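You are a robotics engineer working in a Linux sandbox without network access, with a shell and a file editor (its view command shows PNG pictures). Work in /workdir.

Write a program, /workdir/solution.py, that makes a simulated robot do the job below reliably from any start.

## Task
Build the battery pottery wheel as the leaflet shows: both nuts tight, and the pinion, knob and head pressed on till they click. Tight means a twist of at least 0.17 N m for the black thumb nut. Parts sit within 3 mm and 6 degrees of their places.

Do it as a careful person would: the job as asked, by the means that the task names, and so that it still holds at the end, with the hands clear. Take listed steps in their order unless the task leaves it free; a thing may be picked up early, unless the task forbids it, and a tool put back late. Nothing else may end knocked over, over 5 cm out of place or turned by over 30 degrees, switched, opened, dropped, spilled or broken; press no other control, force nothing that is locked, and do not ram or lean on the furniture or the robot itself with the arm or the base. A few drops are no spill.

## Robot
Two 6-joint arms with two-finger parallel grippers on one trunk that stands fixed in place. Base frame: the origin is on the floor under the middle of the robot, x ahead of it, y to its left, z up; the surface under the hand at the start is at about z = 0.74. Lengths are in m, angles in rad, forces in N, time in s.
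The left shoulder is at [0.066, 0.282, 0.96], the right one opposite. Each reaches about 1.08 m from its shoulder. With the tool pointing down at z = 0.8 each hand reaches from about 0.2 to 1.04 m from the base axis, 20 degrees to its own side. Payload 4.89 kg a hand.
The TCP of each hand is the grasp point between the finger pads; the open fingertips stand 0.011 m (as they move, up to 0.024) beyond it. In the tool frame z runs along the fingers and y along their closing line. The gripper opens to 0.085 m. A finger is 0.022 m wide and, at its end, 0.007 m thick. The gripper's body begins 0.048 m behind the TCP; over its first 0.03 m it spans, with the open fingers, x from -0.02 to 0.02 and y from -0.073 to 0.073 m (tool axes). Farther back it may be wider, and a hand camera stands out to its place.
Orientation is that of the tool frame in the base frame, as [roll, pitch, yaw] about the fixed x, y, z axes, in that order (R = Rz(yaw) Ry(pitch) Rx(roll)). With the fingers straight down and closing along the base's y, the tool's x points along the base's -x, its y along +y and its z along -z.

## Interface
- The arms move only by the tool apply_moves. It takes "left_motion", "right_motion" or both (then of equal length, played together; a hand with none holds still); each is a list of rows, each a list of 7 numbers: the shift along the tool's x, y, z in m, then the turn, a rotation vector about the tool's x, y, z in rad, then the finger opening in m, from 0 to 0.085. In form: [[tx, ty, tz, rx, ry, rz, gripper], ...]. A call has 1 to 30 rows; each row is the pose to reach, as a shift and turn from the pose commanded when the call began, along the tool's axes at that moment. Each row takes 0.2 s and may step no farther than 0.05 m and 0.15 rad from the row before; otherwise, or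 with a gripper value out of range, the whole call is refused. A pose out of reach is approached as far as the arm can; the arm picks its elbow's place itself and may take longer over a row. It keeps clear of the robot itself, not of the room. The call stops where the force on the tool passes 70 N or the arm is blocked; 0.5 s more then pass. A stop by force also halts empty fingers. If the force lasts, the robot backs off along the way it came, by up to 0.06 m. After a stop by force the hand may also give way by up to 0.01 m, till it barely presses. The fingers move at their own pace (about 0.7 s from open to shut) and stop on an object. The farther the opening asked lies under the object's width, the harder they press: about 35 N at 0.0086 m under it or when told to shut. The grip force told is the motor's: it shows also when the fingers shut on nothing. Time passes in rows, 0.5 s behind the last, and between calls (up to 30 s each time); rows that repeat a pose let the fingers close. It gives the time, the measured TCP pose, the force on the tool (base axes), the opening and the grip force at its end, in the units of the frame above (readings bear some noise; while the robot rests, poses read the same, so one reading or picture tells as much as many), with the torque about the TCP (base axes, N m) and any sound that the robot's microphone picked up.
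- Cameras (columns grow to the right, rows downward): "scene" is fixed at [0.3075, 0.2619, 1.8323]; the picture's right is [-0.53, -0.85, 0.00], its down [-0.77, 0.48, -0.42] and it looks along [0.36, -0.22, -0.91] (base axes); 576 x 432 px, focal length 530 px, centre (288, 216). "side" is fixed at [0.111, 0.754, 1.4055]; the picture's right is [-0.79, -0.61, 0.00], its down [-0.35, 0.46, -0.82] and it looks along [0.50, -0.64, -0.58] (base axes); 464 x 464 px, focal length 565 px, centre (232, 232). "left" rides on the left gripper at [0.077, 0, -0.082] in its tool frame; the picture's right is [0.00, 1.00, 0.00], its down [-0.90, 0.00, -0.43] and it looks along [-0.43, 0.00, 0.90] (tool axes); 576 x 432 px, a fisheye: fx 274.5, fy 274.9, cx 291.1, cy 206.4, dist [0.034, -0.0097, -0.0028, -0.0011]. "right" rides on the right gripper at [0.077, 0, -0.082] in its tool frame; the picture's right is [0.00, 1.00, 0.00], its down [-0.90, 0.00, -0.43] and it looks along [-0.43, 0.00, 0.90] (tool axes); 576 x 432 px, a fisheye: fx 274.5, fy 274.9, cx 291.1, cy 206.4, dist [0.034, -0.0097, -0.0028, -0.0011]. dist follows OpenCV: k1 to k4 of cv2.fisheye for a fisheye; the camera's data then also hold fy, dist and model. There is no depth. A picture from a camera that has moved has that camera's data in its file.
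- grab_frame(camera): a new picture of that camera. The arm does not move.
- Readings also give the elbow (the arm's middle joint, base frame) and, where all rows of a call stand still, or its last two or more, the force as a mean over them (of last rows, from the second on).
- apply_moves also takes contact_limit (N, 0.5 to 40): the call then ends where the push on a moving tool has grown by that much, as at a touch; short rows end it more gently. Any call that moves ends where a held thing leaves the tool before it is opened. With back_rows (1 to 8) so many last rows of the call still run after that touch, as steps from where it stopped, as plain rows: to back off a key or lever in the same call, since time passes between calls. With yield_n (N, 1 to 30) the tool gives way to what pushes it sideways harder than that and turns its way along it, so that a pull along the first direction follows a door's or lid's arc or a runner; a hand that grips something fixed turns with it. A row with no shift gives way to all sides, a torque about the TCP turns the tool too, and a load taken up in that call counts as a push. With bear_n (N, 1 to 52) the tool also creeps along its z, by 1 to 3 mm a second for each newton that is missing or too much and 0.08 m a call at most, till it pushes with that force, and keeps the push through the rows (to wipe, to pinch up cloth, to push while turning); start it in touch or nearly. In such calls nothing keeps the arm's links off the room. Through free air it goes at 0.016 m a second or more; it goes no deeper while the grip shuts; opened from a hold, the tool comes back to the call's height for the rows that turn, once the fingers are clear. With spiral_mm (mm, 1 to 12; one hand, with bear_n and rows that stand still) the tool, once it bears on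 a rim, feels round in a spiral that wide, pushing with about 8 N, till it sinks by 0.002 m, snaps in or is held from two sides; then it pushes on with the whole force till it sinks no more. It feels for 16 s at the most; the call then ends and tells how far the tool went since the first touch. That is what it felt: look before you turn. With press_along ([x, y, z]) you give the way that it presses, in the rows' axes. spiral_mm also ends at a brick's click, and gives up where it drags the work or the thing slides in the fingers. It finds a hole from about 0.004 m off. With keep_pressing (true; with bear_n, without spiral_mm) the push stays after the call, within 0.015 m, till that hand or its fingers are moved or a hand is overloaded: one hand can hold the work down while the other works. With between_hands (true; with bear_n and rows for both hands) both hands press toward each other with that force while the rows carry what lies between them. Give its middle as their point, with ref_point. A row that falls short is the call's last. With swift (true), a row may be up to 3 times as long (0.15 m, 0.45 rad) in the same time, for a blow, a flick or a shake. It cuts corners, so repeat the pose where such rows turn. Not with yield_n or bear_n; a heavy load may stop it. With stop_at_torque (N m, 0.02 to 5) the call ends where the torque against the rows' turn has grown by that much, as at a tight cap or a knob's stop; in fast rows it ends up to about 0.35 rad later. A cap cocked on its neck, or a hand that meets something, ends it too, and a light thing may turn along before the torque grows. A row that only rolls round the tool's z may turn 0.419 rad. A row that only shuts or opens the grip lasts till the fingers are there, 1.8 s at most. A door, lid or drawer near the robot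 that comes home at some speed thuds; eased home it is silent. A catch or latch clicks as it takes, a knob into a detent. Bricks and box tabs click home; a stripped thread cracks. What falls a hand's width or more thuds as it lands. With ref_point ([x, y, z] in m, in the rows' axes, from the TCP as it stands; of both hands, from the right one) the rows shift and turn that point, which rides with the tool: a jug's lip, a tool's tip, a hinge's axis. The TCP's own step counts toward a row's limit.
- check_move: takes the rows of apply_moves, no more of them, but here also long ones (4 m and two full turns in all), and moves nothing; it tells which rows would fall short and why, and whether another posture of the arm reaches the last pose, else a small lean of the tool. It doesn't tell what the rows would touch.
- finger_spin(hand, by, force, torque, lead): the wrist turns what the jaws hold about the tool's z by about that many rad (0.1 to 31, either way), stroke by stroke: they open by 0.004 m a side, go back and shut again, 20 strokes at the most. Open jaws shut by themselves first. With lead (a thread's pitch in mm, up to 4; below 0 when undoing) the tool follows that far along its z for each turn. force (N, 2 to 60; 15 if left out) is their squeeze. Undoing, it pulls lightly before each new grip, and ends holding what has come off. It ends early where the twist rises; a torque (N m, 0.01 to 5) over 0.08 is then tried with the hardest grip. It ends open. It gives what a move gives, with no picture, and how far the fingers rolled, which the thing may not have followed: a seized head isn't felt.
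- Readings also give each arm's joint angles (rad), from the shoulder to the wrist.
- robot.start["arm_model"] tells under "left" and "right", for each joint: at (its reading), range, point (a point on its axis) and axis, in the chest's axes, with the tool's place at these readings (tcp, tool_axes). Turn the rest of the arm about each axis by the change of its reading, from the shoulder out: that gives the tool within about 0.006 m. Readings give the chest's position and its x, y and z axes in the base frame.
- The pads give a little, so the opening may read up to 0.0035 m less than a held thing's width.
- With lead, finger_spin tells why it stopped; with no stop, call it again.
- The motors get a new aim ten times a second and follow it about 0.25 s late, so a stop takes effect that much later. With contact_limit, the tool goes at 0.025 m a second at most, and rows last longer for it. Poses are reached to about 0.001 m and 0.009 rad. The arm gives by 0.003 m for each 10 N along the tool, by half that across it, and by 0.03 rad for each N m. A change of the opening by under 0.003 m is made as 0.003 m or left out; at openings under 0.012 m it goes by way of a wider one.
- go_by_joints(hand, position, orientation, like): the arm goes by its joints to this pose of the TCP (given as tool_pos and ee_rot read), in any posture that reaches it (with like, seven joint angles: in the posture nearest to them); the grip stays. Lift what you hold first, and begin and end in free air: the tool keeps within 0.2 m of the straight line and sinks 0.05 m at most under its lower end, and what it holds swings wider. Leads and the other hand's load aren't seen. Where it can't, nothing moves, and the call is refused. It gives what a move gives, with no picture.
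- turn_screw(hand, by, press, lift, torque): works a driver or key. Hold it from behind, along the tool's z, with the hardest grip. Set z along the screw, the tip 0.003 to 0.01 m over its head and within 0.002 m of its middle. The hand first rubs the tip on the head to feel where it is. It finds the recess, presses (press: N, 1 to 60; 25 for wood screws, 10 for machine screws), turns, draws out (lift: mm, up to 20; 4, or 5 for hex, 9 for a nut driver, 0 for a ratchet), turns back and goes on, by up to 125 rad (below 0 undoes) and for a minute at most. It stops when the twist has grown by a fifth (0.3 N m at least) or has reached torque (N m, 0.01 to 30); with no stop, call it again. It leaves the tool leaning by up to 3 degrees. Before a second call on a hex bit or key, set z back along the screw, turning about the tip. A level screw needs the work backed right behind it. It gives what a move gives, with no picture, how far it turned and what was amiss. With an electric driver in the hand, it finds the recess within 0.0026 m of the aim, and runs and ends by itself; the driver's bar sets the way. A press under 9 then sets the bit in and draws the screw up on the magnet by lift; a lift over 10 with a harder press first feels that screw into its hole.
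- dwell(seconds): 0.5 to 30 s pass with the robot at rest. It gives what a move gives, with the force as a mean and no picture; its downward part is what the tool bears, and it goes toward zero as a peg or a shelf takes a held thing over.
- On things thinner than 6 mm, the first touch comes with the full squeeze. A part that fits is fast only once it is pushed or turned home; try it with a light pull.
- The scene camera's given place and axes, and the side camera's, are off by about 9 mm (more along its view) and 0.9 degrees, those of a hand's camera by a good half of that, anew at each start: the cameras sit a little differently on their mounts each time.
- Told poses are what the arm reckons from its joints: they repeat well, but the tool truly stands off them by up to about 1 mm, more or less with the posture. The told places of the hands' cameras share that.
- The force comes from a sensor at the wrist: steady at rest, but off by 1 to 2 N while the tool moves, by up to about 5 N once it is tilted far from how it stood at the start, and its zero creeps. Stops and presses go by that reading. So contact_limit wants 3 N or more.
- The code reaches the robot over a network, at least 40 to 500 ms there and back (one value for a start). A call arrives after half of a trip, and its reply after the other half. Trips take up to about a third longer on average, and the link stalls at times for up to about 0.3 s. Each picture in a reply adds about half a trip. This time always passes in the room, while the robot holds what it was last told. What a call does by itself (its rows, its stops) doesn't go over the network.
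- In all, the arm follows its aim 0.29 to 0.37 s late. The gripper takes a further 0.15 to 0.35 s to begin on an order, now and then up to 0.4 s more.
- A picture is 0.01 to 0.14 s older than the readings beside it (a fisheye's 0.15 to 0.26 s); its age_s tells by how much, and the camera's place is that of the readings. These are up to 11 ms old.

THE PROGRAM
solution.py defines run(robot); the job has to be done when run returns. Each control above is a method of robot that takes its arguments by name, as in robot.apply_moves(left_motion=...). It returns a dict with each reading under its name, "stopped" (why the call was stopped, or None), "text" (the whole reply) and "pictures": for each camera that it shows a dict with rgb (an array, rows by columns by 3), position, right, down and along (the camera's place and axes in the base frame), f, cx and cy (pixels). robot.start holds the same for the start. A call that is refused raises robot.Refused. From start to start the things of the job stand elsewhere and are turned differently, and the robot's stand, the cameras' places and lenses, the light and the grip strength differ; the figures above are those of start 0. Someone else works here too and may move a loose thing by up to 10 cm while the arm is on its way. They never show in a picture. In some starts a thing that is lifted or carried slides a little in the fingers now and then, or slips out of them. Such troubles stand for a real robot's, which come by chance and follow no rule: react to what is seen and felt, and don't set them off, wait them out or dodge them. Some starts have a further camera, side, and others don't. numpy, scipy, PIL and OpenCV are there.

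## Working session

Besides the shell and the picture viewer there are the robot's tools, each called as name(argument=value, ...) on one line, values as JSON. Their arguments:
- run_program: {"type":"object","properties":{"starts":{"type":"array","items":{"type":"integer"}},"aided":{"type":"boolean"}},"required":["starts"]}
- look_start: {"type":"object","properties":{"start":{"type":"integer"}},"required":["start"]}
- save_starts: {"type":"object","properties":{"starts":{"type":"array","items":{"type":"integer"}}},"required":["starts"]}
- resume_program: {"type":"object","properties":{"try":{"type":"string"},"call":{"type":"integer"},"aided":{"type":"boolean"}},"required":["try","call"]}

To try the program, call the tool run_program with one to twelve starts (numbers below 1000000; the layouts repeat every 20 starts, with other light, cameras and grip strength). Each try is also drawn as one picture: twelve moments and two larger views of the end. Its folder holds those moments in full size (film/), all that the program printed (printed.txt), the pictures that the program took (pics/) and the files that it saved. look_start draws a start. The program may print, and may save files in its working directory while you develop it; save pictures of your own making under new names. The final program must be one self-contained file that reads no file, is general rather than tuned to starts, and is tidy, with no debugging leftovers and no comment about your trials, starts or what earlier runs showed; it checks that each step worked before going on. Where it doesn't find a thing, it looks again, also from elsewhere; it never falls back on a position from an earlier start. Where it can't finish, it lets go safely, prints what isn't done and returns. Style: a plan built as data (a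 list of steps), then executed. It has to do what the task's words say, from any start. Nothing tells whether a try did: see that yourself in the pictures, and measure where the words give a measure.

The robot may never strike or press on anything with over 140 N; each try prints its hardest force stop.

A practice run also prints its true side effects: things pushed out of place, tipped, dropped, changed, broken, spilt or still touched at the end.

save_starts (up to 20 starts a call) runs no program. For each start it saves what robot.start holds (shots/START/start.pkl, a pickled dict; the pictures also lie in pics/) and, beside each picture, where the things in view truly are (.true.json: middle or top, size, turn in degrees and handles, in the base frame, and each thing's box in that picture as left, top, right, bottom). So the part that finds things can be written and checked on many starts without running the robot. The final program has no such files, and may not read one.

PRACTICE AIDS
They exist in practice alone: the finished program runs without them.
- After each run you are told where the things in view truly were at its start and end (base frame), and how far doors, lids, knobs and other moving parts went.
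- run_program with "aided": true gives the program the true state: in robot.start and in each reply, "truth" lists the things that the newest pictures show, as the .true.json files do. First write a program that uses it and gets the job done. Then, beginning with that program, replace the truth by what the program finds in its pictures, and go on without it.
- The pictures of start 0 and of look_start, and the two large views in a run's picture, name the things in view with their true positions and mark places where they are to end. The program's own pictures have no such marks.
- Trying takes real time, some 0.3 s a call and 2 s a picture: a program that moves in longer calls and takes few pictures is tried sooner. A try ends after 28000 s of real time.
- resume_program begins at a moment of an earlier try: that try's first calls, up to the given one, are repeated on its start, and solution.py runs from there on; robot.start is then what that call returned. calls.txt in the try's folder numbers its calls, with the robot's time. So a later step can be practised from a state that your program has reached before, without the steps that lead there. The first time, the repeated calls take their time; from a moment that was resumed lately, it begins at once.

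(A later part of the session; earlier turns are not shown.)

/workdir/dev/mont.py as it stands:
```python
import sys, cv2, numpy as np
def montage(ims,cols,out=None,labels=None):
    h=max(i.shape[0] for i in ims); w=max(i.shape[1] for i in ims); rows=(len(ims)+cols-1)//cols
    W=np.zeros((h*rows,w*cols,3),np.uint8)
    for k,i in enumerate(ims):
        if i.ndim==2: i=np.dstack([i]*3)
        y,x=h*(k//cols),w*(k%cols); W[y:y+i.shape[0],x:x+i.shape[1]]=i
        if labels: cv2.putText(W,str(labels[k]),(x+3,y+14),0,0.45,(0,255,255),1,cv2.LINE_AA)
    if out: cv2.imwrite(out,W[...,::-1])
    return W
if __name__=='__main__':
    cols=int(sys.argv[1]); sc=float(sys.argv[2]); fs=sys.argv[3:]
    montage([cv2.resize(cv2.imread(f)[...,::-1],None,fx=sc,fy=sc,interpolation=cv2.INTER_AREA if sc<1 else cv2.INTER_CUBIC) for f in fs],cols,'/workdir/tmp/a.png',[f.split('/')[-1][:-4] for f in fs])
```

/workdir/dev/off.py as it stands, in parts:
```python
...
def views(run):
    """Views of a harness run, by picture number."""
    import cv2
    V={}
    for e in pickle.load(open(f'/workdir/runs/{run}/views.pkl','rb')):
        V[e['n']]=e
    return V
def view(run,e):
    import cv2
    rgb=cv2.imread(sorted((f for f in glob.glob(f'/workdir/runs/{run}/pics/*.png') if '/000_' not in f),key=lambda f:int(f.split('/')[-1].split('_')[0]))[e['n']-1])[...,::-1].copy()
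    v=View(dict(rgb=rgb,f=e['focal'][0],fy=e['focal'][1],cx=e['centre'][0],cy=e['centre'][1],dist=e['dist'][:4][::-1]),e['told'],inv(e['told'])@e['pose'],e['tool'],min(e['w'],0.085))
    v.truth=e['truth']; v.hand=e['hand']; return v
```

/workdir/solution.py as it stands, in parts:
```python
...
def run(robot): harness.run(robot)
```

run_program(starts=[3,4,5,6,7,8,9,10], aided=true)

```text
start 3: the program ran to its end; ended at 924 s after 277 calls; force stops 0; side effects: none; picture: runs/009_start3/film.png
truly, at the start (base frame, m): wheel chassis middle [0.725, 0.042, 0.776], turned -93.0 degrees; battery pack middle [0.678, 0.383, 0.749], turned -9.0 degrees; blue speed control middle [0.608, 0.236, 0.77], turned 95.0 degrees; motor middle [0.763, 0.197, 0.758], turned 106.0 degrees; black spacer sleeve middle [0.655, 0.193, 0.754], turned -89.0 degrees; brass thrust bearing middle [0.874, 0.099, 0.744], turned 80.0 degrees; yellow idler gear middle [0.535, -0.045, 0.748], turned 92.0 degrees; spindle gear middle [0.688, -0.255, 0.763], turned -123.0 degrees; green wheel cover middle [0.855, 0.409, 0.775], turned 43.0 degrees; purple slip pan middle [0.802, -0.271, 0.753], turned 86.0 degrees; teal guide post middle [0.562, -0.346, 0.771], turned 97.0 degrees; teal guide arm middle [0.56, -0.131, 0.747], turned -8.0 degrees; red pinion middle [0.552, 0.311, 0.748], turned -135.0 degrees; black thumb nut middle [0.623, -0.246, 0.746], turned -5.0 degrees; black thumb nut middle [0.618, -0.071, 0.746], turned 149.0 degrees; white speed knob middle [0.522, 0.072, 0.748], turned 152.0 degrees
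truly, at the end (base frame, m): wheel chassis middle [0.723, 0.04, 0.776], turned -94.0 degrees; battery pack middle [0.687, 0.033, 0.765], turned -94.0 degrees; blue speed control middle [0.689, -0.019, 0.786], turned 86.0 degrees; motor middle [0.745, 0.011, 0.774], turned 21.0 degrees; black spacer sleeve middle [0.74, 0.037, 0.77], turned -167.0 degrees; brass thrust bearing middle [0.726, 0.075, 0.779], turned 1.0 degrees; yellow idler gear middle [0.74, 0.037, 0.792], turned 33.0 degrees; spindle gear middle [0.725, 0.075, 0.807], turned -98.0 degrees; green wheel cover middle [0.723, 0.041, 0.786], turned -94.0 degrees; purple slip pan middle [0.726, 0.076, 0.818], turned 113.0 degrees; teal guide post middle [0.753, 0.004, 0.837], turned -162.0 degrees; teal guide arm middle [0.744, 0.026, 0.856], turned 111.0 degrees; red pinion middle [0.745, 0.011, 0.792], turned 158.0 degrees; black thumb nut middle [0.762, -0.043, 0.811], turned 7.0 degrees; black thumb nut middle [0.684, 0.123, 0.811], turned 149.0 degrees; white speed knob middle [0.689, -0.019, 0.816], turned 163.0 degrees
sim 923.6 real 1673 cpu 44 pics 85

start 4: the program ran to its end; ended at 829 s after 297 calls; force stops 0; side effects: none; picture: runs/009_start4/film.png
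truly, at the start (base frame, m): wheel chassis middle [0.787, 0.136, 0.776], turned 91.0 degrees; battery pack middle [0.81, 0.306, 0.749], turned 13.0 degrees; blue speed control middle [0.616, 0.338, 0.77], turned 67.0 degrees; motor middle [0.533, 0.4, 0.758], turned -111.0 degrees; black spacer sleeve middle [0.758, 0.354, 0.754], turned -140.0 degrees; brass thrust bearing middle [0.639, -0.004, 0.744], turned 109.0 degrees; yellow idler gear middle [0.552, -0.07, 0.748], turned 101.0 degrees; spindle gear middle [0.6, 0.108, 0.763], turned 20.0 degrees; green wheel cover middle [0.821, 0.521, 0.775], turned 26.0 degrees; purple slip pan middle [0.801, -0.177, 0.753], turned -10.0 degrees; teal guide post middle [0.621, -0.306, 0.771], turned 45.0 degrees; teal guide arm middle [0.873, -0.03, 0.747], turned -104.0 degrees; red pinion middle [0.673, 0.407, 0.748], turned -73.0 degrees; black thumb nut middle [0.551, 0.18, 0.746], turned 62.0 degrees; black thumb nut middle [0.613, -0.204, 0.746], turned 152.0 degrees; white speed knob middle [0.646, 0.197, 0.748], turned -177.0 degrees
truly, at the end (base frame, m): wheel chassis middle [0.782, 0.136, 0.776], turned 92.0 degrees; battery pack middle [0.817, 0.148, 0.765], turned 92.0 degrees; blue speed control middle [0.809, 0.199, 0.786], turned -88.0 degrees; motor middle [0.756, 0.163, 0.774], turned 154.0 degrees; black spacer sleeve middle [0.764, 0.138, 0.77], turned 149.0 degrees; brass thrust bearing middle [0.783, 0.101, 0.779], turned 50.0 degrees; yellow idler gear middle [0.764, 0.137, 0.792], turned 73.0 degrees; spindle gear middle [0.783, 0.101, 0.807], turned 20.0 degrees; green wheel cover middle [0.781, 0.136, 0.786], turned 92.0 degrees; purple slip pan middle [0.782, 0.101, 0.818], turned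 7.0 degrees; teal guide post middle [0.746, 0.169, 0.836], turned 151.0 degrees; teal guide arm middle [0.757, 0.148, 0.857], turned -63.0 degrees; red pinion middle [0.756, 0.163, 0.792], turned -140.0 degrees; black thumb nut middle [0.83, 0.058, 0.811], turned 53.0 degrees; black thumb nut middle [0.734, 0.215, 0.811], turned 171.0 degrees; white speed knob middle [0.809, 0.199, 0.816], turned 172.0 degrees
the wheel head was not found
sim 829.3 real 1485 cpu 44 pics 93

start 5: the program ran to its end; ended at 677 s after 254 calls; force stops 0; side effects: none; picture: runs/009_start5/film.png
truly, at the start (base frame, m): wheel chassis middle [0.795, -0.035, 0.776], turned -2.0 degrees; battery pack middle [0.67, 0.098, 0.749], turned 34.0 degrees; blue speed control middle [0.807, 0.117, 0.77], turned 120.0 degrees; motor middle [0.759, 0.209, 0.758], turned -75.0 degrees; black spacer sleeve middle [0.618, -0.365, 0.754], turned 33.0 degrees; brass thrust bearing middle [0.684, -0.159, 0.744], turned 41.0 degrees; yellow idler gear middle [0.874, 0.146, 0.748], turned -146.0 degrees; spindle gear middle [0.692, -0.397, 0.763], turned -142.0 degrees; green wheel cover middle [0.779, 0.349, 0.775], turned -164.0 degrees; purple slip pan middle [0.934, -0.326, 0.753], turned -131.0 degrees; teal guide post middle [0.593, -0.132, 0.771], turned -32.0 degrees; teal guide arm middle [0.656, -0.287, 0.747], turned -113.0 degrees; red pinion middle [0.758, 0.106, 0.748], turned -70.0 degrees; black thumb nut middle [0.613, -0.015, 0.746], turned -80.0 degrees; black thumb nut middle [0.758, -0.307, 0.746], turned 95.0 degrees; white speed knob middle [0.587, 0.085, 0.748], turned -118.0 degrees
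truly, at the end (base frame, m): wheel chassis middle [0.792, -0.035, 0.776], turned -2.0 degrees; battery pack middle [0.801, -0.072, 0.765], turned -2.0 degrees; blue speed control middle [0.853, -0.067, 0.786], turned 178.0 degrees; motor middle [0.821, -0.012, 0.774], turned -47.0 degrees; black spacer sleeve middle [0.795, -0.018, 0.77], turned 61.0 degrees; brass thrust bearing middle [0.758, -0.034, 0.779], turned 9.0 degrees; yellow idler gear middle [0.795, -0.018, 0.792], turned -133.0 degrees; spindle gear middle [0.758, -0.033, 0.807], turned -105.0 degrees; green wheel cover middle [0.792, -0.035, 0.786], turned -2.0 degrees; purple slip pan middle [0.757, -0.034, 0.818], turned -118.0 degrees; teal guide post middle [0.829, -0.003, 0.836], turned -33.0 degrees; teal guide arm middle [0.807, -0.012, 0.857], turned -156.0 degrees; red pinion middle [0.821, -0.012, 0.792], turned -61.0 degrees; black thumb nut middle [0.613, -0.015, 0.746], turned -80.0 degrees; black thumb nut middle [0.711, -0.077, 0.811], turned 108.0 degrees; white speed knob middle [0.853, -0.067, 0.816], turned -135.0 degrees
no hand can take the thumb nut to its place
sim 677.2 real 1234 cpu 50 pics 77

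start 6: the program ran to its end; ended at 838 s after 274 calls; force stops 0; side effects: none; picture: runs/009_start6/film.png
truly, at the start (base frame, m): wheel chassis middle [0.769, 0.055, 0.776], turned -114.0 degrees; battery pack middle [0.531, -0.014, 0.749], turned 56.0 degrees; blue speed control middle [0.725, 0.223, 0.77], turned 147.0 degrees; motor middle [0.7, 0.286, 0.758], turned -15.0 degrees; black spacer sleeve middle [0.833, -0.133, 0.754], turned -2.0 degrees; brass thrust bearing middle [0.576, -0.227, 0.744], turned -68.0 degrees; yellow idler gear middle [0.623, 0.026, 0.748], turned 56.0 degrees; spindle gear middle [0.614, -0.053, 0.763], turned -55.0 degrees; green wheel cover middle [0.625, 0.426, 0.775], turned 35.0 degrees; purple slip pan middle [0.628, -0.389, 0.753], turned 107.0 degrees; teal guide post middle [0.747, -0.307, 0.771], turned -12.0 degrees; teal guide arm middle [0.598, -0.158, 0.747], turned 81.0 degrees; red pinion middle [0.574, 0.123, 0.748], turned -140.0 degrees; black thumb nut middle [0.525, -0.121, 0.746], turned -83.0 degrees; black thumb nut middle [0.866, -0.33, 0.746], turned 48.0 degrees; white speed knob middle [0.641, 0.178, 0.748], turned 45.0 degrees
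truly, at the end (base frame, m): wheel chassis middle [0.768, 0.05, 0.776], turned -115.0 degrees; battery pack middle [0.732, 0.057, 0.765], turned -115.0 degrees; blue speed control middle [0.715, 0.007, 0.786], turned -115.0 degrees; motor middle [0.778, 0.015, 0.774], turned 34.0 degrees; black spacer sleeve middle [0.783, 0.041, 0.77], turned 65.0 degrees; brass thrust bearing middle [0.576, -0.227, 0.744], turned -68.0 degrees; yellow idler gear middle [0.783, 0.041, 0.792], turned -20.0 degrees; spindle gear middle [0.784, 0.082, 0.805], turned -40.0 degrees; green wheel cover middle [0.769, 0.05, 0.786], turned -115.0 degrees; purple slip pan middle [0.783, 0.081, 0.818], turned 142.0 degrees; teal guide post middle [0.784, 0.004, 0.837], turned 68.0 degrees; teal guide arm middle [0.785, 0.029, 0.856], turned 90.0 degrees; red pinion middle [0.778, 0.015, 0.792], turned 147.0 degrees; black thumb nut middle [0.762, 0.141, 0.811], turned -65.0 degrees; black thumb nut middle [0.775, -0.042, 0.811], turned 50.0 degrees; white speed knob middle [0.715, 0.007, 0.816], turned 34.0 degrees
the thrust bearing was not found
the wheel head was not found
sim 837.8 real 1355 cpu 46 pics 89

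start 7: the program ran to its end; ended at 798 s after 270 calls; force stops 0; side effects: none; picture: runs/009_start7/film.png
truly, at the start (base frame, m): wheel chassis middle [0.799, 0.171, 0.776], turned -168.0 degrees; battery pack middle [0.74, 0.468, 0.749], turned 156.0 degrees; blue speed control middle [0.639, 0.306, 0.77], turned -130.0 degrees; motor middle [0.586, 0.057, 0.758], turned 131.0 degrees; black spacer sleeve middle [0.668, 0.163, 0.754], turned 3.0 degrees; brass thrust bearing middle [0.873, -0.146, 0.744], turned -25.0 degrees; yellow idler gear middle [0.646, 0.403, 0.748], turned -73.0 degrees; spindle gear middle [0.684, -0.064, 0.763], turned 84.0 degrees; green wheel cover middle [0.882, 0.533, 0.775], turned 90.0 degrees; purple slip pan middle [0.912, -0.266, 0.753], turned -13.0 degrees; teal guide post middle [0.723, 0.055, 0.771], turned -95.0 degrees; teal guide arm middle [0.682, -0.145, 0.747], turned -138.0 degrees; red pinion middle [0.847, 0.29, 0.748], turned -116.0 degrees; black thumb nut middle [0.793, 0.023, 0.746], turned 68.0 degrees; black thumb nut middle [0.629, -0.256, 0.746], turned 80.0 degrees; white speed knob middle [0.754, 0.403, 0.748], turned -20.0 degrees
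truly, at the end (base frame, m): wheel chassis middle [0.8, 0.173, 0.776], turned -167.0 degrees; battery pack middle [0.783, 0.205, 0.765], turned -167.0 degrees; blue speed control middle [0.733, 0.188, 0.786], turned -167.0 degrees; motor middle [0.779, 0.143, 0.774], turned 159.0 degrees; black spacer sleeve middle [0.802, 0.155, 0.77], turned 31.0 degrees; brass thrust bearing middle [0.834, 0.18, 0.779], turned 15.0 degrees; yellow idler gear middle [0.802, 0.155, 0.792], turned -54.0 degrees; spindle gear middle [0.835, 0.18, 0.807], turned 104.0 degrees; green wheel cover middle [0.8, 0.172, 0.786], turned -167.0 degrees; purple slip pan middle [0.834, 0.179, 0.818], turned 45.0 degrees; teal guide post middle [0.774, 0.132, 0.837], turned 22.0 degrees; teal guide arm middle [0.793, 0.147, 0.856], turned 39.0 degrees; red pinion middle [0.779, 0.143, 0.792], turned -36.0 degrees; black thumb nut middle [0.868, 0.234, 0.811], turned 38.0 degrees; black thumb nut middle [0.732, 0.111, 0.811], turned 96.0 degrees; white speed knob middle [0.733, 0.188, 0.816], turned -37.0 degrees
sim 797.7 real 1465 cpu 41 pics 81

start 8: the program ran to its end; ended at 859 s after 300 calls; force stops 0; side effects: none; picture: runs/009_start8/film.png
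truly, at the start (base frame, m): wheel chassis middle [0.613, 0.04, 0.776], turned 93.0 degrees; battery pack middle [0.567, 0.236, 0.749], turned -93.0 degrees; blue speed control middle [0.515, 0.287, 0.77], turned -137.0 degrees; motor middle [0.48, -0.057, 0.758], turned -121.0 degrees; black spacer sleeve middle [0.642, -0.208, 0.754], turned -125.0 degrees; brass thrust bearing middle [0.456, -0.303, 0.744], turned 166.0 degrees; yellow idler gear middle [0.486, 0.114, 0.748], turned 98.0 degrees; spindle gear middle [0.661, -0.14, 0.763], turned -92.0 degrees; green wheel cover middle [0.742, 0.314, 0.775], turned 166.0 degrees; purple slip pan middle [0.671, -0.448, 0.753], turned -137.0 degrees; teal guide post middle [0.726, -0.19, 0.771], turned 73.0 degrees; teal guide arm middle [0.542, -0.156, 0.747], turned 165.0 degrees; red pinion middle [0.474, -0.001, 0.748], turned 0.0 degrees; black thumb nut middle [0.594, -0.25, 0.746], turned 13.0 degrees; black thumb nut middle [0.676, -0.292, 0.746], turned -175.0 degrees; white speed knob middle [0.755, 0.131, 0.748], turned 27.0 degrees
truly, at the end (base frame, m): wheel chassis middle [0.614, 0.038, 0.776], turned 93.0 degrees; battery pack middle [0.649, 0.05, 0.765], turned 93.0 degrees; blue speed control middle [0.64, 0.101, 0.786], turned 94.0 degrees; motor middle [0.588, 0.063, 0.774], turned -161.0 degrees; black spacer sleeve middle [0.597, 0.038, 0.77], turned -61.0 degrees; brass thrust bearing middle [0.616, 0.003, 0.779], turned -101.0 degrees; yellow idler gear middle [0.597, 0.038, 0.792], turned 45.0 degrees; spindle gear middle [0.616, 0.003, 0.807], turned -64.0 degrees; green wheel cover middle [0.614, 0.037, 0.786], turned 94.0 degrees; purple slip pan middle [0.616, 0.002, 0.818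], turned -103.0 degrees; teal guide post middle [0.578, 0.07, 0.836], turned 167.0 degrees; teal guide arm middle [0.589, 0.049, 0.856], turned -64.0 degrees; red pinion middle [0.588, 0.063, 0.792], turned -26.0 degrees; black thumb nut middle [0.564, 0.115, 0.811], turned 35.0 degrees; black thumb nut middle [0.664, -0.04, 0.811], turned -166.0 degrees; white speed knob middle [0.64, 0.101, 0.816], turned 34.0 degrees
sim 858.6 real 1631 cpu 46 pics 94

start 9: the program ran to its end; ended at 775 s after 254 calls; force stops 0; side effects: none; picture: runs/009_start9/film.png
truly, at the start (base frame, m): wheel chassis middle [0.764, 0.043, 0.776], turned -95.0 degrees; battery pack middle [0.63, -0.079, 0.749], turned -150.0 degrees; blue speed control middle [0.823, 0.217, 0.77], turned -50.0 degrees; motor middle [0.696, 0.271, 0.758], turned 134.0 degrees; black spacer sleeve middle [0.725, -0.211, 0.754], turned 123.0 degrees; brass thrust bearing middle [0.871, -0.063, 0.744], turned -165.0 degrees; yellow idler gear middle [0.888, 0.156, 0.748], turned 83.0 degrees; spindle gear middle [0.655, 0.207, 0.763], turned 80.0 degrees; green wheel cover middle [0.873, 0.353, 0.775], turned 97.0 degrees; purple slip pan middle [0.832, -0.37, 0.753], turned -79.0 degrees; teal guide post middle [0.854, -0.143, 0.771], turned 50.0 degrees; teal guide arm middle [0.774, -0.256, 0.747], turned 73.0 degrees; red pinion middle [0.601, 0.077, 0.748], turned 71.0 degrees; black thumb nut middle [0.609, -0.163, 0.746], turned -157.0 degrees; black thumb nut middle [0.831, -0.278, 0.746], turned -59.0 degrees; white speed knob middle [0.561, 0.209, 0.748], turned 9.0 degrees
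truly, at the end (base frame, m): wheel chassis middle [0.762, 0.043, 0.776], turned -94.0 degrees; battery pack middle [0.726, 0.036, 0.765], turned -95.0 degrees; blue speed control middle [0.823, 0.217, 0.77], turned -50.0 degrees; motor middle [0.784, 0.014, 0.774], turned 22.0 degrees; black spacer sleeve middle [0.779, 0.04, 0.77], turned -136.0 degrees; brass thrust bearing middle [0.765, 0.078, 0.779], turned -81.0 degrees; yellow idler gear middle [0.779, 0.04, 0.792], turned 22.0 degrees; spindle gear middle [0.764, 0.078, 0.807], turned 61.0 degrees; green wheel cover middle [0.762, 0.043, 0.786], turned -94.0 degrees; purple slip pan middle [0.765, 0.079, 0.818], turned -53.0 degrees; teal guide post middle [0.794, 0.005, 0.836], turned 135.0 degrees; teal guide arm middle [0.786, 0.026, 0.858], turned 111.0 degrees; red pinion middle [0.784, 0.014, 0.792], turned 23.0 degrees; black thumb nut middle [0.801, -0.04, 0.811], turned -159.0 degrees; black thumb nut middle [0.723, 0.126, 0.811], turned -122.0 degrees; white speed knob middle [0.73, -0.016, 0.813], turned 4.0 degrees
no hand can take the speed control to its place
the speed knob did not click
the wheel head did not click
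sim 774.4 real 1479 cpu 43 pics 75

start 10: the program ran to its end; ended at 822 s after 281 calls; force stops 0; side effects: none; picture: runs/009_start10/film.png
truly, at the start (base frame, m): wheel chassis middle [0.544, 0.168, 0.776], turned 154.0 degrees; battery pack middle [0.477, 0.388, 0.749], turned -92.0 degrees; blue speed control middle [0.7, 0.322, 0.77], turned 166.0 degrees; motor middle [0.54, 0.345, 0.758], turned -81.0 degrees; black spacer sleeve middle [0.429, 0.301, 0.754], turned 146.0 degrees; brass thrust bearing middle [0.665, 0.029, 0.744], turned 45.0 degrees; yellow idler gear middle [0.561, -0.078, 0.748], turned -2.0 degrees; spindle gear middle [0.448, -0.013, 0.763], turned 25.0 degrees; green wheel cover middle [0.767, 0.524, 0.775], turned -136.0 degrees; purple slip pan middle [0.688, -0.122, 0.753], turned 72.0 degrees; teal guide post middle [0.775, 0.2, 0.771], turned -43.0 degrees; teal guide arm middle [0.544, -0.175, 0.747], turned -144.0 degrees; red pinion middle [0.722, 0.217, 0.748], turned -106.0 degrees; black thumb nut middle [0.748, 0.098, 0.746], turned 100.0 degrees; black thumb nut middle [0.477, -0.188, 0.746], turned 39.0 degrees; white speed knob middle [0.476, 0.486, 0.748], turned -46.0 degrees
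truly, at the end (base frame, m): wheel chassis middle [0.546, 0.168, 0.776], turned 154.0 degrees; battery pack middle [0.552, 0.205, 0.765], turned 154.0 degrees; blue speed control middle [0.503, 0.222, 0.786], turned 154.0 degrees; motor middle [0.51, 0.158, 0.774], turned -107.0 degrees; black spacer sleeve middle [0.536, 0.153, 0.77], turned 135.0 degrees; brass thrust bearing middle [0.665, 0.029, 0.744], turned 45.0 degrees; yellow idler gear middle [0.536, 0.153, 0.792], turned 22.0 degrees; spindle gear middle [0.577, 0.152, 0.805], turned 52.0 degrees; green wheel cover middle [0.546, 0.168, 0.786], turned 154.0 degrees; purple slip pan middle [0.577, 0.153, 0.818], turned 91.0 degrees; teal guide post middle [0.5, 0.153, 0.837], turned -53.0 degrees; teal guide arm middle [0.525, 0.153, 0.856], turned 0.0 degrees; red pinion middle [0.51, 0.158, 0.792], turned -117.0 degrees; black thumb nut middle [0.637, 0.173, 0.811], turned 90.0 degrees; black thumb nut middle [0.454, 0.163, 0.811], turned 60.0 degrees; white speed knob middle [0.503, 0.222, 0.816], turned -82.0 degrees
the thrust bearing was not found
sim 821.6 real 1449 cpu 42 pics 89
```

```bash
cd /workdir
for k in 3 4 5 6 7 8 9 10; do echo "== $k"; grep -E "TROUBLE|gone|relay|felt|stock" runs/009_start$k/notes.txt | cut -c1-110; grep -n -E "held thing|thud" runs/009_start$k/calls.log | cut -c1-150; done; grep finger_spin runs/009_start3/calls.log | sed 's/{.*}//' | cut -c1-420
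```

```text
== 3
[81 208s p29] felt [-2.3 0.6 -0.3 1.5 -6.3 -2.9]
[101 243s p35] TROUBLE the spacer sleeve is not where it should be
[133 305s p45] felt [-0.3 0.3 0.2 -0.6 7.5 -6.4]
[178 414s p58] felt [-3.8 2.7 -0. -6.1 -4.2 -4.2]
[242 856s p75] felt [ -1.4 -3.2 4.9 20.6 -13.5 -0.4]
== 4
[43 104s p17] felt [ -0.6 -1.4 3.6 18.5 1.4 -10.4]
[44 104s p17] TROUBLE the speed control did not go home
[56 125s p19] TROUBLE the speed control is not where it should be
[102 195s p33] felt [-0.2 -0.2 -0.2 -3.7 2.4 -1.2]
[116 230s p37] felt [ -1.1 -6.2 -1.7 3.9 -5.8 -15.7]
[197 361s p62] felt [ 0.7 0. -1.7 -1.7 -2.6 -12.1]
37:[56 125.3] apply_moves left {'left_motion': 22} p=[0.6511, 0.312, 0.8739] F=[-0.5, -0.3, 0.5] M=[0.03, -0.08, -0.01] w=0.0 g=26.9 ['heard: thud', '
== 5
[83 189s p29] felt [ 0.2 0. 1.5 0.6 -2.5 -1. ]
[127 279s p41] felt [ -1.4 -0.5 0. -3.7 -20.1 -2.3]
[219 619s p67] felt [ -1.2 -0.9 5.3 9.1 -13.4 1.1]
== 6
[83 171s p29] felt [ 0. -0.3 -0.2 -1. 0.5 0.4]
[114 241s p41] felt [-1.3 -0.5 -1.7 -1.2 -1.8 -0.6]
== 7
[233 739s p71] felt [ -1.3 4.1 3.9 -15.9 -7.6 -18.4]
== 8
[84 167s p29] felt [ 1.2 -1.1 0.6 1.1 -8.3 0.1]
[115 226s p41] felt [-0.5 -1.7 -0.6 -0.1 -9.2 0.9]
[129 253s p45] felt [ 0.2 -2.8 -0.3 3.3 7.7 2. ]
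[168 319s p56] TROUBLE the cover is not where it should be
[200 372s p67] felt [ 0.5 -0.2 1.3 -0.5 -5.9 -0. ]
[263 796s p84] felt [ -1.5 -0.9 5.6 -7.1 -16.9 2.9]
112:[168 319.1] apply_moves left {'left_motion': 19} p=[0.7753, 0.3051, 0.9354] F=[0.7, 0.0, -0.5] M=[0.03, 0.11, 0.0] w=0.0 g=23.3 ['stopped in row 4
== 9
[68 140s p25] felt [-0.5 0.6 1.1 -0.2 -3.7 0.3]
[219 722s p66] felt [ 3.5 1.3 5.1 -2. -6.9 -28.1]
== 10
[103 187s p38] stock wheel head 0.18
[160 276s p56] TROUBLE the speed knob is not where it should be
[179 321s p62] felt [-0. 0.1 -2.6 1.2 1. 33.1]
[244 761s p79] felt [-1.7 -2. 2. 0.3 0.3 -9.6]
[195 513.7] finger_spin right  p=[0.7623, -0.0418, 0.8348] F=[-0.6, 0.3, 0.0] M=[-0.05, -0.08, 0.02] w=0.0378 g=0.1 ['fingers rolled: 18.5', 'strokes: 7'] ['fingers rolled', 'strokes']
[196 577.1] finger_spin right  p=[0.7623, -0.0421, 0.8335] F=[0.2, -0.1, 0.2] M=[0.02, 0.04, 0.0] w=0.0371 g=0.1 ['fingers rolled: 15.708', 'strokes: 6'] ['fingers rolled', 'strokes']
[197 611.7] finger_spin right  p=[0.762, -0.0423, 0.8333] F=[1.0, -0.4, 1.2] M=[0.06, 0.14, 0.01] w=0.0371 g=0.0 ['fingers rolled: 3.543', 'strokes: 4', 'stopped: the twist at the wrist rose to the torque asked for'] ['fingers rolled', 'strokes']
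[211 697.9] finger_spin right  p=[0.6838, 0.1241, 0.835] F=[0.8, -0.4, 1.3] M=[0.06, 0.12, 0.0] w=0.0371 g=0.0 ['fingers rolled: 18.326', 'strokes: 7'] ['fingers rolled', 'strokes']
[212 761.9] finger_spin right  p=[0.6829, 0.1243, 0.8326] F=[1.3, -0.3, 0.2] M=[0.05, 0.18, 0.02] w=0.0371 g=0.0 ['fingers rolled: 15.533', 'strokes: 6'] ['fingers rolled', 'strokes']
[213 797.7] finger_spin right  p=[0.6829, 0.1242, 0.8326] F=[1.1, 0.0, 0.4] M=[0.01, 0.15, 0.01] w=0.0371 g=0.1 ['fingers rolled: 3.997', 'strokes: 4', 'stopped: the twist at the wrist rose to the torque asked for'] ['fingers rolled', 'strokes']
```

```bash
cd /workdir; cat > dev/tab.py <<'EOF'
import sys,re,glob,collections
import numpy as np
def parse(run):
    steps=[];cur=None
    for l in open(f'{run}/notes.txt'):
        m=re.match(r'\[(\d+) (\d+)s p(\d+)\] +(.*)',l)
        if not m: continue
        t=m[4]; nums=[float(x) for x in re.findall(r'-?\d+\.?\d*(?:e-?\d+)?',t.replace('load3','loadx'))]
        if t.startswith('way '):
            cur={'part':re.match(r'way (.*) (left|right)',t)[1],'run':run.split('start')[-1],'call':int(m[1]),'lean':nums[-1]}; steps.append(cur)
        elif cur is not None: cur.setdefault(t.split()[0],[]).append(nums); cur[t.split()[0]+'_p']=int(m[3]); cur['txt']=cur.get('txt','')+t
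    return steps
def load(pat): return [s for r in sorted(glob.glob(f'/workdir/runs/{pat}')) for s in parse(r)]
if __name__=='__main__':
    S=load(sys.argv[1])
    for key in sys.argv[2:]:
        k,idx=key.split(':'); idx=[int(i) for i in idx.split(',')]; print('--',key)
        for p in dict.fromkeys(s['part'] for s in S):
            print(f'{p[-9:]:10s}',' '.join('/'.join(f'{s[k][0][i]:.2f}'.lstrip('0') if abs(s[k][0][i])<1 and i==0 and k not in('down','truth','felt') else f'{s[k][0][i]:.1f}' for i in idx) for s in S if s['part']==p and k in s))
EOF
python dev/tab.py '009*' see:0 placed:0 down:2 truth:0,1,2
```

```text
-- see:0
d control  .53 .56 .55 .54 .55 .62 .57 .57 .53
tery pack  .59 .37 .54 .54 .58 .60 .67 .51
motor      .29 .31 .37 .43 .33 .36 .39 .34
pinion     .59 .33 .57 .62 .65 .60 .51 .58
er sleeve  .51 .00 .50 .46 .46 .51 .52 .57 .48
dler gear  .57 .63 .63 .68 .70 .57 .64 .74
ndle gear  .57 .53 .56 .40 .45 .54 .55 .41
cover      .57 .67 .45 .73 .60 .60 .64 .42 .52
peed knob  .00 .56 .52 .47 .55 .48 .42 .49 .46
thumb nut  .59 .61 .55 .57 .57 .52 .51 .56 .60 .54 .56 .52 .51 .58 .55
slip pan   .40 .49 .44 .34 .40 .44 .45 .54
heel head  .50 .57 .45 .52 .45 .50
uide post  .39 .46 .41 .34 .35 .43 .35 .28
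guide arm  .65 .67 .50 .51 .55 .68 .55 .64
t bearing  .49 .44 .50 .56 .33 .45
-- placed:0
d control  .29 .32 .34 .36 .29 .33 .30
tery pack  .65 .66 .62 .65 .58 .54 .63 .52
motor      .03 .14 .15 .05 .05 .00 .16 .16
pinion     .35 .40 .50 .49 .48 .44 .62 .60
er sleeve  .04 .11 .06 .01 .03 .05 .10 .04
dler gear  .61 .68 .72 .68 .65 .63 .79 .78
ndle gear  .51 .43 .47 .54 .49 .42 .49 .51
cover      .50 .53 .23 .65 .42 .28 .40 .55
peed knob  .10 .24 .21 .18 .19 .20 .23
thumb nut  .52 .34 .39 .53 .44 .39 .37 .33 .40 .38 .31 .38 .31 .31 .36
slip pan   .24 .37 .37 .33 .22 .16 .36 .19
heel head  .45 .56 .54 .31 .61
uide post  .36 .16 .38 .19 .25 .28 .50 .18
guide arm  .22 .19 .10 .16 .10 .22 .20 .38
t bearing  .37 .39 .46 .53 .38 .21
-- down:2
d control  -0.1 0.2 3.4 -0.1 -0.0 -0.2 -0.1 0.1
tery pack  -0.2 -0.2 -0.0 -0.3 0.1 0.2 -0.4 -0.2
motor      0.1 0.1 6.2 -0.0 -0.1 0.2 0.1 0.8
pinion     1.0 6.0 5.3 6.5 6.2 1.0 7.5 6.4
er sleeve  -0.2 -0.1 -0.1 -0.0 39.3 0.2 40.0 0.2
dler gear  -0.2 12.0 -0.3 11.3 -0.1 -0.1 -0.2 -0.4
ndle gear  -2.1 -0.1 -0.3 -0.1 -2.3 -0.2 -0.0 -0.6
cover      0.6 0.1 -0.0 0.4 0.9 0.1 0.2 -0.0
peed knob  4.9 6.1 4.3 0.8 0.6 0.6 8.1 -2.7
thumb nut  6.7 6.3 6.0 6.0 6.1 5.9 6.6 6.2 6.3 6.0 6.1 6.5 6.6 6.4 6.5
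slip pan   0.4 0.4 0.7 0.3 0.4 0.4 0.5 0.4
heel head  4.7 5.7 5.4 5.6 6.1 7.1
uide post  0.4 -0.2 0.3 0.4 0.4 0.6 0.4 0.5
guide arm  0.5 0.3 0.6 0.4 0.5 0.2 0.4 0.4
t bearing  -0.1 -0.2 0.1 -0.3 29.3 -0.3
-- truth:0,1,2
d control  0.4/0.0/0.1 0.3/-1.0/0.4 0.5/1.5/3.6 -0.1/1.0/-0.2 -0.6/0.5/-0.1 -0.0/0.0/0.0 0.3/1.1/0.4 -0.5/0.2/-0.6
tery pack  -0.1/0.3/-0.6 -0.8/-0.6/0.0 -0.4/0.9/-0.8 0.4/0.2/-0.6 -1.1/0.0/-0.4 -1.0/0.4/0.6 -0.9/0.2/0.0 0.7/-0.1/0.7
motor      0.3/0.1/-0.5 0.3/-0.5/-0.2 -0.9/0.8/0.4 -0.7/0.2/-0.2 -0.8/0.4/-0.6 0.3/1.2/0.3 -0.1/0.5/0.3 0.1/-0.4/0.8
pinion     -0.5/0.0/-0.3 0.0/-1.1/-0.2 -0.6/0.9/0.3 -1.1/0.3/0.3 -0.3/1.0/-0.3 -0.6/0.3/-0.7 -1.1/1.4/0.1 -1.0/-0.3/0.1
er sleeve  0.2/0.4/-0.4 -0.2/-0.6/-0.3 -0.4/0.8/-0.2 1.2/0.1/0.5 -0.4/-0.3/-0.4 -0.8/0.7/0.1 -0.7/-1.2/0.4 1.4/0.4/-0.0
dler gear  0.8/0.6/-0.1 0.0/0.1/0.4 -0.8/1.0/0.0 -1.0/0.2/0.1 0.4/0.1/-0.0 -0.5/1.1/0.0 -0.5/0.5/0.1 -0.0/0.0/-0.1
ndle gear  0.5/0.7/0.1 -1.0/0.6/-0.4 -0.7/-0.1/-0.1 0.5/0.3/-0.4 -1.1/0.9/0.0 -0.1/1.7/0.2 -0.9/-0.5/0.5 -0.4/0.2/0.2
cover      0.1/-0.5/0.4 0.0/-0.3/0.7 -0.5/-0.2/0.0 0.6/0.2/0.4 -0.4/0.5/0.6 -1.5/-0.3/0.2 -0.8/0.7/-0.6 -0.2/0.0/-0.3
peed knob  -0.4/0.3/-0.7 -0.5/0.1/-0.4 -1.5/0.4/-0.8 0.1/-0.8/-0.2 -0.6/0.2/-0.4 -0.9/1.3/-0.5 -0.8/0.7/1.2 0.0/-0.1/-0.9
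thumb nut  -1.0/0.1/-0.1 0.4/0.9/0.0 -0.6/0.0/-0.6 -0.8/-0.2/-0.2 -0.2/0.6/-0.2 -0.4/0.9/-0.3 0.8/0.5/0.2 0.3/0.4/0.2 0.0/0.2/-0.5 0.6/-1.5/-0.3 0.2/1.2/0.4 -0.6/-0.4/0.4 -1.0/-0.6/0.6 1.9/-1.2/0.7 1.6/-1.0/0.1
slip pan   0.9/-0.0/0.3 -0.6/-0.2/-0.6 -0.3/0.2/-0.2 0.3/0.5/0.4 0.7/0.7/0.3 0.4/-1.4/-0.1 -1.1/0.2/-0.3 1.5/-0.9/0.2
heel head  
uide post  0.3/0.6/0.3 -0.2/-1.1/-0.8 -1.2/-0.5/-0.2 0.4/0.6/0.1 -0.5/-0.4/0.1 -0.5/0.5/-0.6 -1.1/-1.4/0.4 1.7/-0.1/0.3
guide arm  1.1/0.1/-0.2 -0.7/-0.6/0.1 -1.7/-0.5/0.2 0.1/0.1/-0.4 -0.9/-0.3/0.2 -0.2/0.1/-0.2 -1.1/0.2/0.7 2.2/0.4/-0.0
t bearing  -0.0/-0.9/0.5 -0.2/1.5/0.4 0.5/-0.4/-0.0 1.5/-2.2/-0.2 -0.7/-1.1/0.3 2.1/0.2/-0.3
```

```bash
cd /workdir; python dev/tab.py '009*' down:0,1,2 | grep -E "pinion|sleeve|idler|dler|knob|head|bearing|motor"; python dev/tab.py '009*' load:0,1,2 load3:1,3,5 | cut -c1-150 | grep -E "^--|pinion|sleeve|dler|knob|head|control"
```

```text
motor      0.2/-0.2/0.1 0.1/-0.0/0.1 -0.2/-0.0/6.2 0.0/-0.1/-0.0 0.0/0.1/-0.1 -0.1/0.0/0.2 -0.1/0.8/0.1 -0.4/-0.1/0.8
pinion     0.4/-0.2/1.0 0.0/0.3/6.0 -0.3/0.8/5.3 0.4/0.0/6.5 0.2/-0.4/6.2 -0.2/0.0/1.0 1.1/-0.2/7.5 -0.5/0.3/6.4
er sleeve  0.3/0.3/-0.2 -0.0/-0.1/-0.1 0.2/-0.0/-0.1 0.1/0.0/-0.0 2.3/-0.3/39.3 0.2/0.4/0.2 0.9/-1.2/40.0 0.4/1.1/0.2
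dler gear  0.5/-0.4/-0.2 0.3/-0.1/12.0 0.1/0.2/-0.3 0.6/-0.4/11.3 -0.3/-0.1/-0.1 -0.1/0.3/-0.1 0.5/0.1/-0.2 -0.2/0.0/-0.4
peed knob  0.7/0.5/4.9 -0.0/-0.6/6.1 -0.2/-0.2/4.3 0.4/-0.2/0.8 0.4/-0.0/0.6 0.4/-0.2/0.6 0.9/-0.8/8.1 0.7/0.2/-2.7
heel head  1.1/-0.2/4.7 -0.0/-0.5/5.7 0.3/0.4/5.4 0.1/0.2/5.6 0.4/-0.0/6.1 0.8/0.0/7.1
t bearing  0.3/0.0/-0.1 -0.1/-0.7/-0.2 0.3/-0.4/0.1 0.2/-0.4/-0.3 0.6/-1.3/29.3 0.1/1.0/-0.3
-- load:0,1,2
d control  .26/0.1/-0.1 .36/0.2/-0.0 .22/3.8/0.1 .32/0.3/-0.2 .29/0.4/0.1 .32/0.2/0.3 .32/0.2/-0.1 .32/0.5/-0.1
pinion     .25/0.2/0.0 .21/-0.2/-0.6 .24/-0.3/-0.6 .22/0.2/0.2 .21/-0.7/-0.1 .27/0.5/-0.1 .28/-0.5/0.2 .28/-0.6/-0.2
er sleeve  .40/0.1/-0.0 .33/-0.2/0.1 .31/-0.1/0.4 .32/-0.1/-0.1 .40/0.1/0.2 .42/0.0/0.1 .33/0.0/0.2 .44/-0.0/-0.1
dler gear  .29/0.1/-0.0 .37/-0.3/0.1 .41/0.1/-0.2 .33/0.5/-0.1 .40/-0.1/-0.1 .31/-0.0/0.2 .38/-0.1/-0.1 .39/-0.0/0.1
peed knob  .17/0.2/-0.2 .14/0.2/0.3 .25/-0.1/0.2 .17/-0.0/1.3 .17/0.2/-0.2 .21/1.7/-0.2 .25/1.5/-0.0 .18/0.6/0.9
heel head  .48/-0.2/-0.1 .41/-0.1/0.4 .44/0.0/0.0 .57/-0.1/-0.1 .52/-0.2/0.0 .49/-0.2/0.1
-- load3:1,3,5
d control  1.4/-1.7/12.3 1.1/-1.1/9.0 2.5/1.1/-2.8 1.1/-1.1/-3.3 2.3/-2.5/-4.1 1.3/-1.5/-0.0 1.2/-1.3/-1.7 1.9/-2.5/28.4
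pinion     2.1/-1.6/-33.6 -4.0/2.3/76.9 1.8/-2.4/-21.2 2.3/-2.8/-12.0 -0.5/-0.9/11.6 0.1/-0.7/39.0 0.0/-0.7/1.5 -1.2/0.3/9.6
er sleeve  2.4/-1.9/-31.7 1.1/-1.1/-22.2 2.5/-2.4/-36.9 0.4/0.0/-30.5 2.3/-2.8/-16.0 0.6/-0.6/-7.1 2.1/-2.1/-39.7 1.3/-1.4/-15.3
dler gear  2.9/-0.8/-90.8 1.0/-0.5/-59.9 0.6/-0.3/-16.8 4.4/-2.5/-75.1 0.0/-1.1/42.7 1.8/-1.8/-32.0 -0.5/0.8/-6.6 1.2/-0.9/-36.4
peed knob  -2.8/3.6/57.1 -4.6/6.5/16.1 -0.1/0.8/-43.0 0.2/2.1/-84.5 -4.7/7.4/-13.2 -1.1/4.0/-44.2 -0.4/3.4/-42.4 -3.5/6.3/-0.7
heel head  -0.7/1.4/-27.0 -0.6/1.4/-32.3 0.2/0.2/-24.1 -0.2/0.3/-39.2 -1.0/1.9/-34.4 -0.4/0.7/-22.7
```

```bash
cd /workdir; for k in 3 7 9 4; do echo "== $k"; grep -E "bear_n" runs/009_start$k/calls.log | sed -E "s/apply_moves (left|right) \{'(left|right)_motion': [0-9]+, //; s/'press_along': \[[^]]*\]//; s/M=\[[^]]*\]//; s/g=[0-9.]+//; s/\] \[[^]]*\]$/]/" | cut -c1-330; done
```

```text
== 3
[81 208.0] 'bear_n': 12, , 'spiral_mm': 4} p=[0.7477, 0.0144, 0.8198] F=[-0.6, -4.6, 6.7]  w=0.0147  ['the left tool went since the first touch: [-0.0012, 0.0025, -0.0017]']
[82 210.2] 'bear_n': 22, } p=[0.748, 0.0139, 0.8184] F=[-2.2, -4.1, 21.6]  w=0.0147  ['heard: snap']
[133 304.9] 'bear_n': 12, , 'spiral_mm': 4} p=[0.7432, 0.038, 0.8199] F=[-0.2, -0.1, 1.0]  w=0.016  ['the left tool went since the first touch: [-0.0003, 0.0004, -0.012]', 'stopped in row 3 (left hand): it sank and bears again, or is held from two sides; the commanded pose is now the measured one']
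[178 414.3] 'bear_n': 12, , 'spiral_mm': 4} p=[0.6879, -0.0163, 0.8376] F=[0.7, -2.6, 8.0]  w=0.0259  ['the left tool went since the first touch: [-0.0045, 0.0018, -0.0004]']
[179 416.6] 'bear_n': 22, } p=[0.6886, -0.0172, 0.8358] F=[-0.1, -1.6, 21.7]  w=0.0259  ['heard: snap']
[242 855.8] 'bear_n': 12, , 'spiral_mm': 4} p=[0.724, 0.0726, 0.8591] F=[0.8, -0.6, 2.3]  w=0.0557  ['the right tool went since the first touch: [-0.0002, -0.0039, -0.0005]', 'stopped in row 3 (right hand): it sank and bears again, or is held from two sides; the commanded pose is now the measured one']
[243 858.0] 'bear_n': 22, } p=[0.7252, 0.0731, 0.8545] F=[-1.9, -1.9, 17.5]  w=0.0557  ['heard: snap']
== 7
[81 150.4] 'bear_n': 22, } p=[0.7777, 0.1407, 0.8188] F=[-2.7, 0.0, 22.0]  w=0.0148  ['heard: snap']
[166 283.6] 'bear_n': 22, } p=[0.7328, 0.1869, 0.8359] F=[-3.3, -0.6, 22.7]  w=0.0259  ['heard: snap']
[233 738.9] 'bear_n': 12, , 'spiral_mm': 4} p=[0.8317, 0.1809, 0.8598] F=[4.4, -8.9, 8.3]  w=0.0554  ['the left tool went since the first touch: [-0.0015, 0.0043, -0.0015]']
[234 740.8] 'bear_n': 22, } p=[0.8321, 0.1811, 0.8561] F=[1.1, -8.9, 21.2]  w=0.0554  ['heard: snap']
== 9
[68 140.4] 'bear_n': 12, , 'spiral_mm': 4} p=[0.7851, 0.0141, 0.8184] F=[-0.5, 1.0, 1.5]  w=0.0147  ['the left tool went since the first touch: [0.0, 0.0002, -0.0052]', 'stopped in row 3 (left hand): it sank and bears again, or is held from two sides; the commanded pose is now the measured one']
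[69 142.3] 'bear_n': 22, } p=[0.7858, 0.0142, 0.817] F=[-5.5, 3.9, 21.1]  w=0.0147  ['heard: snap']
[155 284.4] 'bear_n': 22, } p=[0.7294, -0.0157, 0.8294] F=[-3.5, 3.1, 19.8]  w=0.0255  []
[156 286.4] 'bear_n': 27, } p=[0.7295, -0.0158, 0.8291] F=[-4.8, 4.4, 26.0]  w=0.0255  []
[219 721.5] 'bear_n': 12, , 'spiral_mm': 4} p=[0.7684, 0.0817, 0.8609] F=[2.4, -0.1, 7.2]  w=0.0557  ['the right tool went since the first touch: [0.0016, 0.0021, -0.002]']
[220 723.4] 'bear_n': 22, } p=[0.7687, 0.082, 0.8592] F=[-0.6, -1.8, 21.1]  w=0.0557  []
[221 725.4] 'bear_n': 27, } p=[0.7686, 0.0819, 0.8584] F=[0.9, -0.3, 25.5]  w=0.0557  []
== 4
[43 103.5] 'bear_n': 12, , 'spiral_mm': 4} p=[0.8133, 0.1979, 0.7943] F=[1.1, -0.2, 1.8]  w=0.0239  ['the left tool went since the first touch: [-0.003, 0.0005, 0.0003]', 'stopped in row 3 (left hand): it sank and bears again, or is held from two sides; the commanded pose is now the measured one']
[102 194.7] 'bear_n': 12, , 'spiral_mm': 4} p=[0.7609, 0.1631, 0.7924] F=[-0.5, -0.4, 2.5]  w=0.026  ['the left tool went since the first touch: [0.0001, 0.0, -0.0063]', 'stopped in row 3 (left hand): it sank and bears again, or is held from two sides; the commanded pose is now the measured one']
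[116 230.3] 'bear_n': 12, , 'spiral_mm': 4} p=[0.7537, 0.1625, 0.8169] F=[2.8, -1.7, 7.7]  w=0.0147  ['the left tool went since the first touch: [-0.007, -0.001, -0.0016]']
[197 360.9] 'bear_n': 12, , 'spiral_mm': 4} p=[0.8081, 0.1985, 0.8341] F=[-0.1, 0.1, 10.4]  w=0.026  ['the left tool went since the first touch: [0.0002, 0.0, -0.0012]']
```

```bash
cd /workdir; grep -A9 "way wheel head" runs/009_start9/notes.txt | cut -c1-120; grep -A10 "way wheel head" runs/009_start7/notes.txt | cut -c1-120; cat > tmp/g.py <<'EOF'
import sys,json; sys.path.insert(0,'/workdir/dev')
from off import *
ims=[];lab=[]
for a in sys.argv[2:]:
    run,ns=a.split(':'); E=views(run)
    for n in ns.split(','):
        v=view(run,E[int(n)]); ims.append(cv2.resize(v.rgb[40:360,130:450],None,fx=1.1,fy=1.1,interpolation=cv2.INTER_CUBIC)); lab.append(run[-2:]+':'+n)
montage(ims,int(sys.argv[1]),'tmp/a.png',lab)
EOF
grep -B3 TROUBLE runs/009_start{3,8,10}/notes.txt | cut -c12-130; grep -B9 -A5 "felt" runs/009_start4/notes.txt | sed -n 1,22p | cut -c1-120
```

```text
[208 689s p63] way wheel head right 6.69 0
[210 692s p64] see wheel head 0.50 [0.6 1.4 0. 0. 0. 0. ]
[213 696s p65] held 0.40 0.0557 [ -0.5  0.4 32.4  0.4 -3141.5 -2.3]
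[216 701s p66] chassis 0.40 [ 1.5 -0.6 0. 0. 0. 1.6]
[216 701s p66] load 0.49 [-0.2 0.1 0. -0. 0. 0. ]
[216 701s p66] load3 0.48 [ -0.4 0.1 0.7 -0. -22.7 0. ]
[218 704s p66] down [ 0.8 0. 7.1 -3.1 0.1 -0.1]
[219 722s p66] felt [ 3.5 1.3 5.1 -2. -6.9 -28.1]
[220 723s p66] pressed 22 
[221 725s p66] pressed 27 
[221 699s p68] way wheel head left 6.84 0
[224 710s p69] see wheel head 0.52 [-0.4 -0.4 0. 0. 0. 0. ]
[227 714s p70] held 0.37 0.0562 [ -0.1  0.1 32.2  7.2 -3139.3  2.7]
[230 719s p71] chassis 0.26 [-1.3 1.8 0. 0. 0. 3.4]
[230 719s p71] load 0.57 [-0.1 -0.1 0. -0. 0. 0. ]
[230 719s p71] load3 0.39 [ -0.2 -0. 0.3 0. -39.2 0. ]
[232 722s p71] down [ 0.1 0.2 5.6 -6.9 5.3 0.7]
[233 739s p71] felt [ -1.3 4.1 3.9 -15.9 -7.6 -18.4]
[234 741s p71] pressed 22 snap
[238 745s p72] chassis 0.28 [-1.8 -0.7 0. 0. 0. 5. ]
[238 745s p72] placed 0.31 [-0.8 1.4 0. 0. 0. 0. ]
art3/notes.txt-[99 238s p34] placed 0.37 [-0.2 0.2 0. 0. 0. -0. ]
art3/notes.txt-[99 238s p34] way spacer sleeve left 5.80 0
art3/notes.txt-[101 243s p35] see spacer sleeve 0 [1.8 0. 0. 0. 0. 0. ]
art3/notes.txt:[101 243s p35] TROUBLE the spacer sleeve is not where it should be

art8/notes.txt-[160 304s p54] way cover left 3.74 0
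art8/notes.txt-[163 312s p55] see cover 0.64 [-0.6 0.1 0. 0. 0. -0.8]
art8/notes.txt-[166 316s p56] held 0.63 0.0359 [ 25.2 24.6 79.7 -2899.7 -1199.6  2.2]
art8/notes.txt:[168 319s p56] TROUBLE the cover is not where it should be

art10/notes.txt-[158 272s p55] placed 0.50 [ 0.1 -0. 0. 0. 0. 0.1]
art10/notes.txt-[158 272s p55] way speed knob left 4.34 0
art10/notes.txt-[160 276s p56] see speed knob 0 [-1. 0.3 0. 0. 0. 0. ]
art10/notes.txt:[160 276s p56] TROUBLE the speed knob is not where it should be
[30 57s p14] found idler gear 0.27 [551.8 -71.1 740. 0. 0. 194.6]
[30 57s p14] way speed control left 7.54 0
[33 82s p15] see speed control 0.55 [ 0.4 -0.9 0. 0. 0. -6. ]
[36 87s p16] held 0.36 0.0239 [ 0.6 -0.8 33.9  4.4 -3140.1  4.5]
[40 95s p17]    truth in hand [0.5 1.5 3.6] tilt 1
[40 95s p17] chassis 0.44 [ 0.2 1.4 0. 0. 0. -3.9]
[40 95s p17] load 0.22 [ 3.8 0.1 -0. 0. -0. 0. ]
[40 95s p17] load3 0.26 [ 2.5 -0. 1.1 0. -2.8 -0. ]
[42 98s p17] down [-0.4 0.8 3.4 2.3 4.5 -1.5]
[43 104s p17] felt [ -0.6 -1.4 3.6 18.5 1.4 -10.4]
[44 104s p17] TROUBLE the speed control did not go home
[49 116s p17] way speed control left 7.54 1.49e-08
[51 117s p18] see speed control 0.54 [-0.2 -0.1 0. 0. 0. -6.3]
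[54 122s p19] held 0.40 0.0239 [ -0.4 -0.8 33.2 14.3 -3140.6 12.3]
[56 125s p19] TROUBLE the speed control is not where it should be
--
[91 176s p30] placed 0.62 [ 0.3 -0.3 0. 0. 0. 3.2]
[91 176s p30] way motor left 5.70 0
[93 180s p31] see motor 0.37 [ 0.3 -1.4 0. 0. 0. 0. ]
[96 184s p32] held 0.27 0.026 [ 0.2 -0.8 35.8 -410.7 3114.4 -5.9]
[99 190s p33]    truth in hand [-0.9 0.8 0.4] tilt 0
[99 190s p33] chassis 0.44 [-0.4 0.9 0. 0. 0. 2.3]
```

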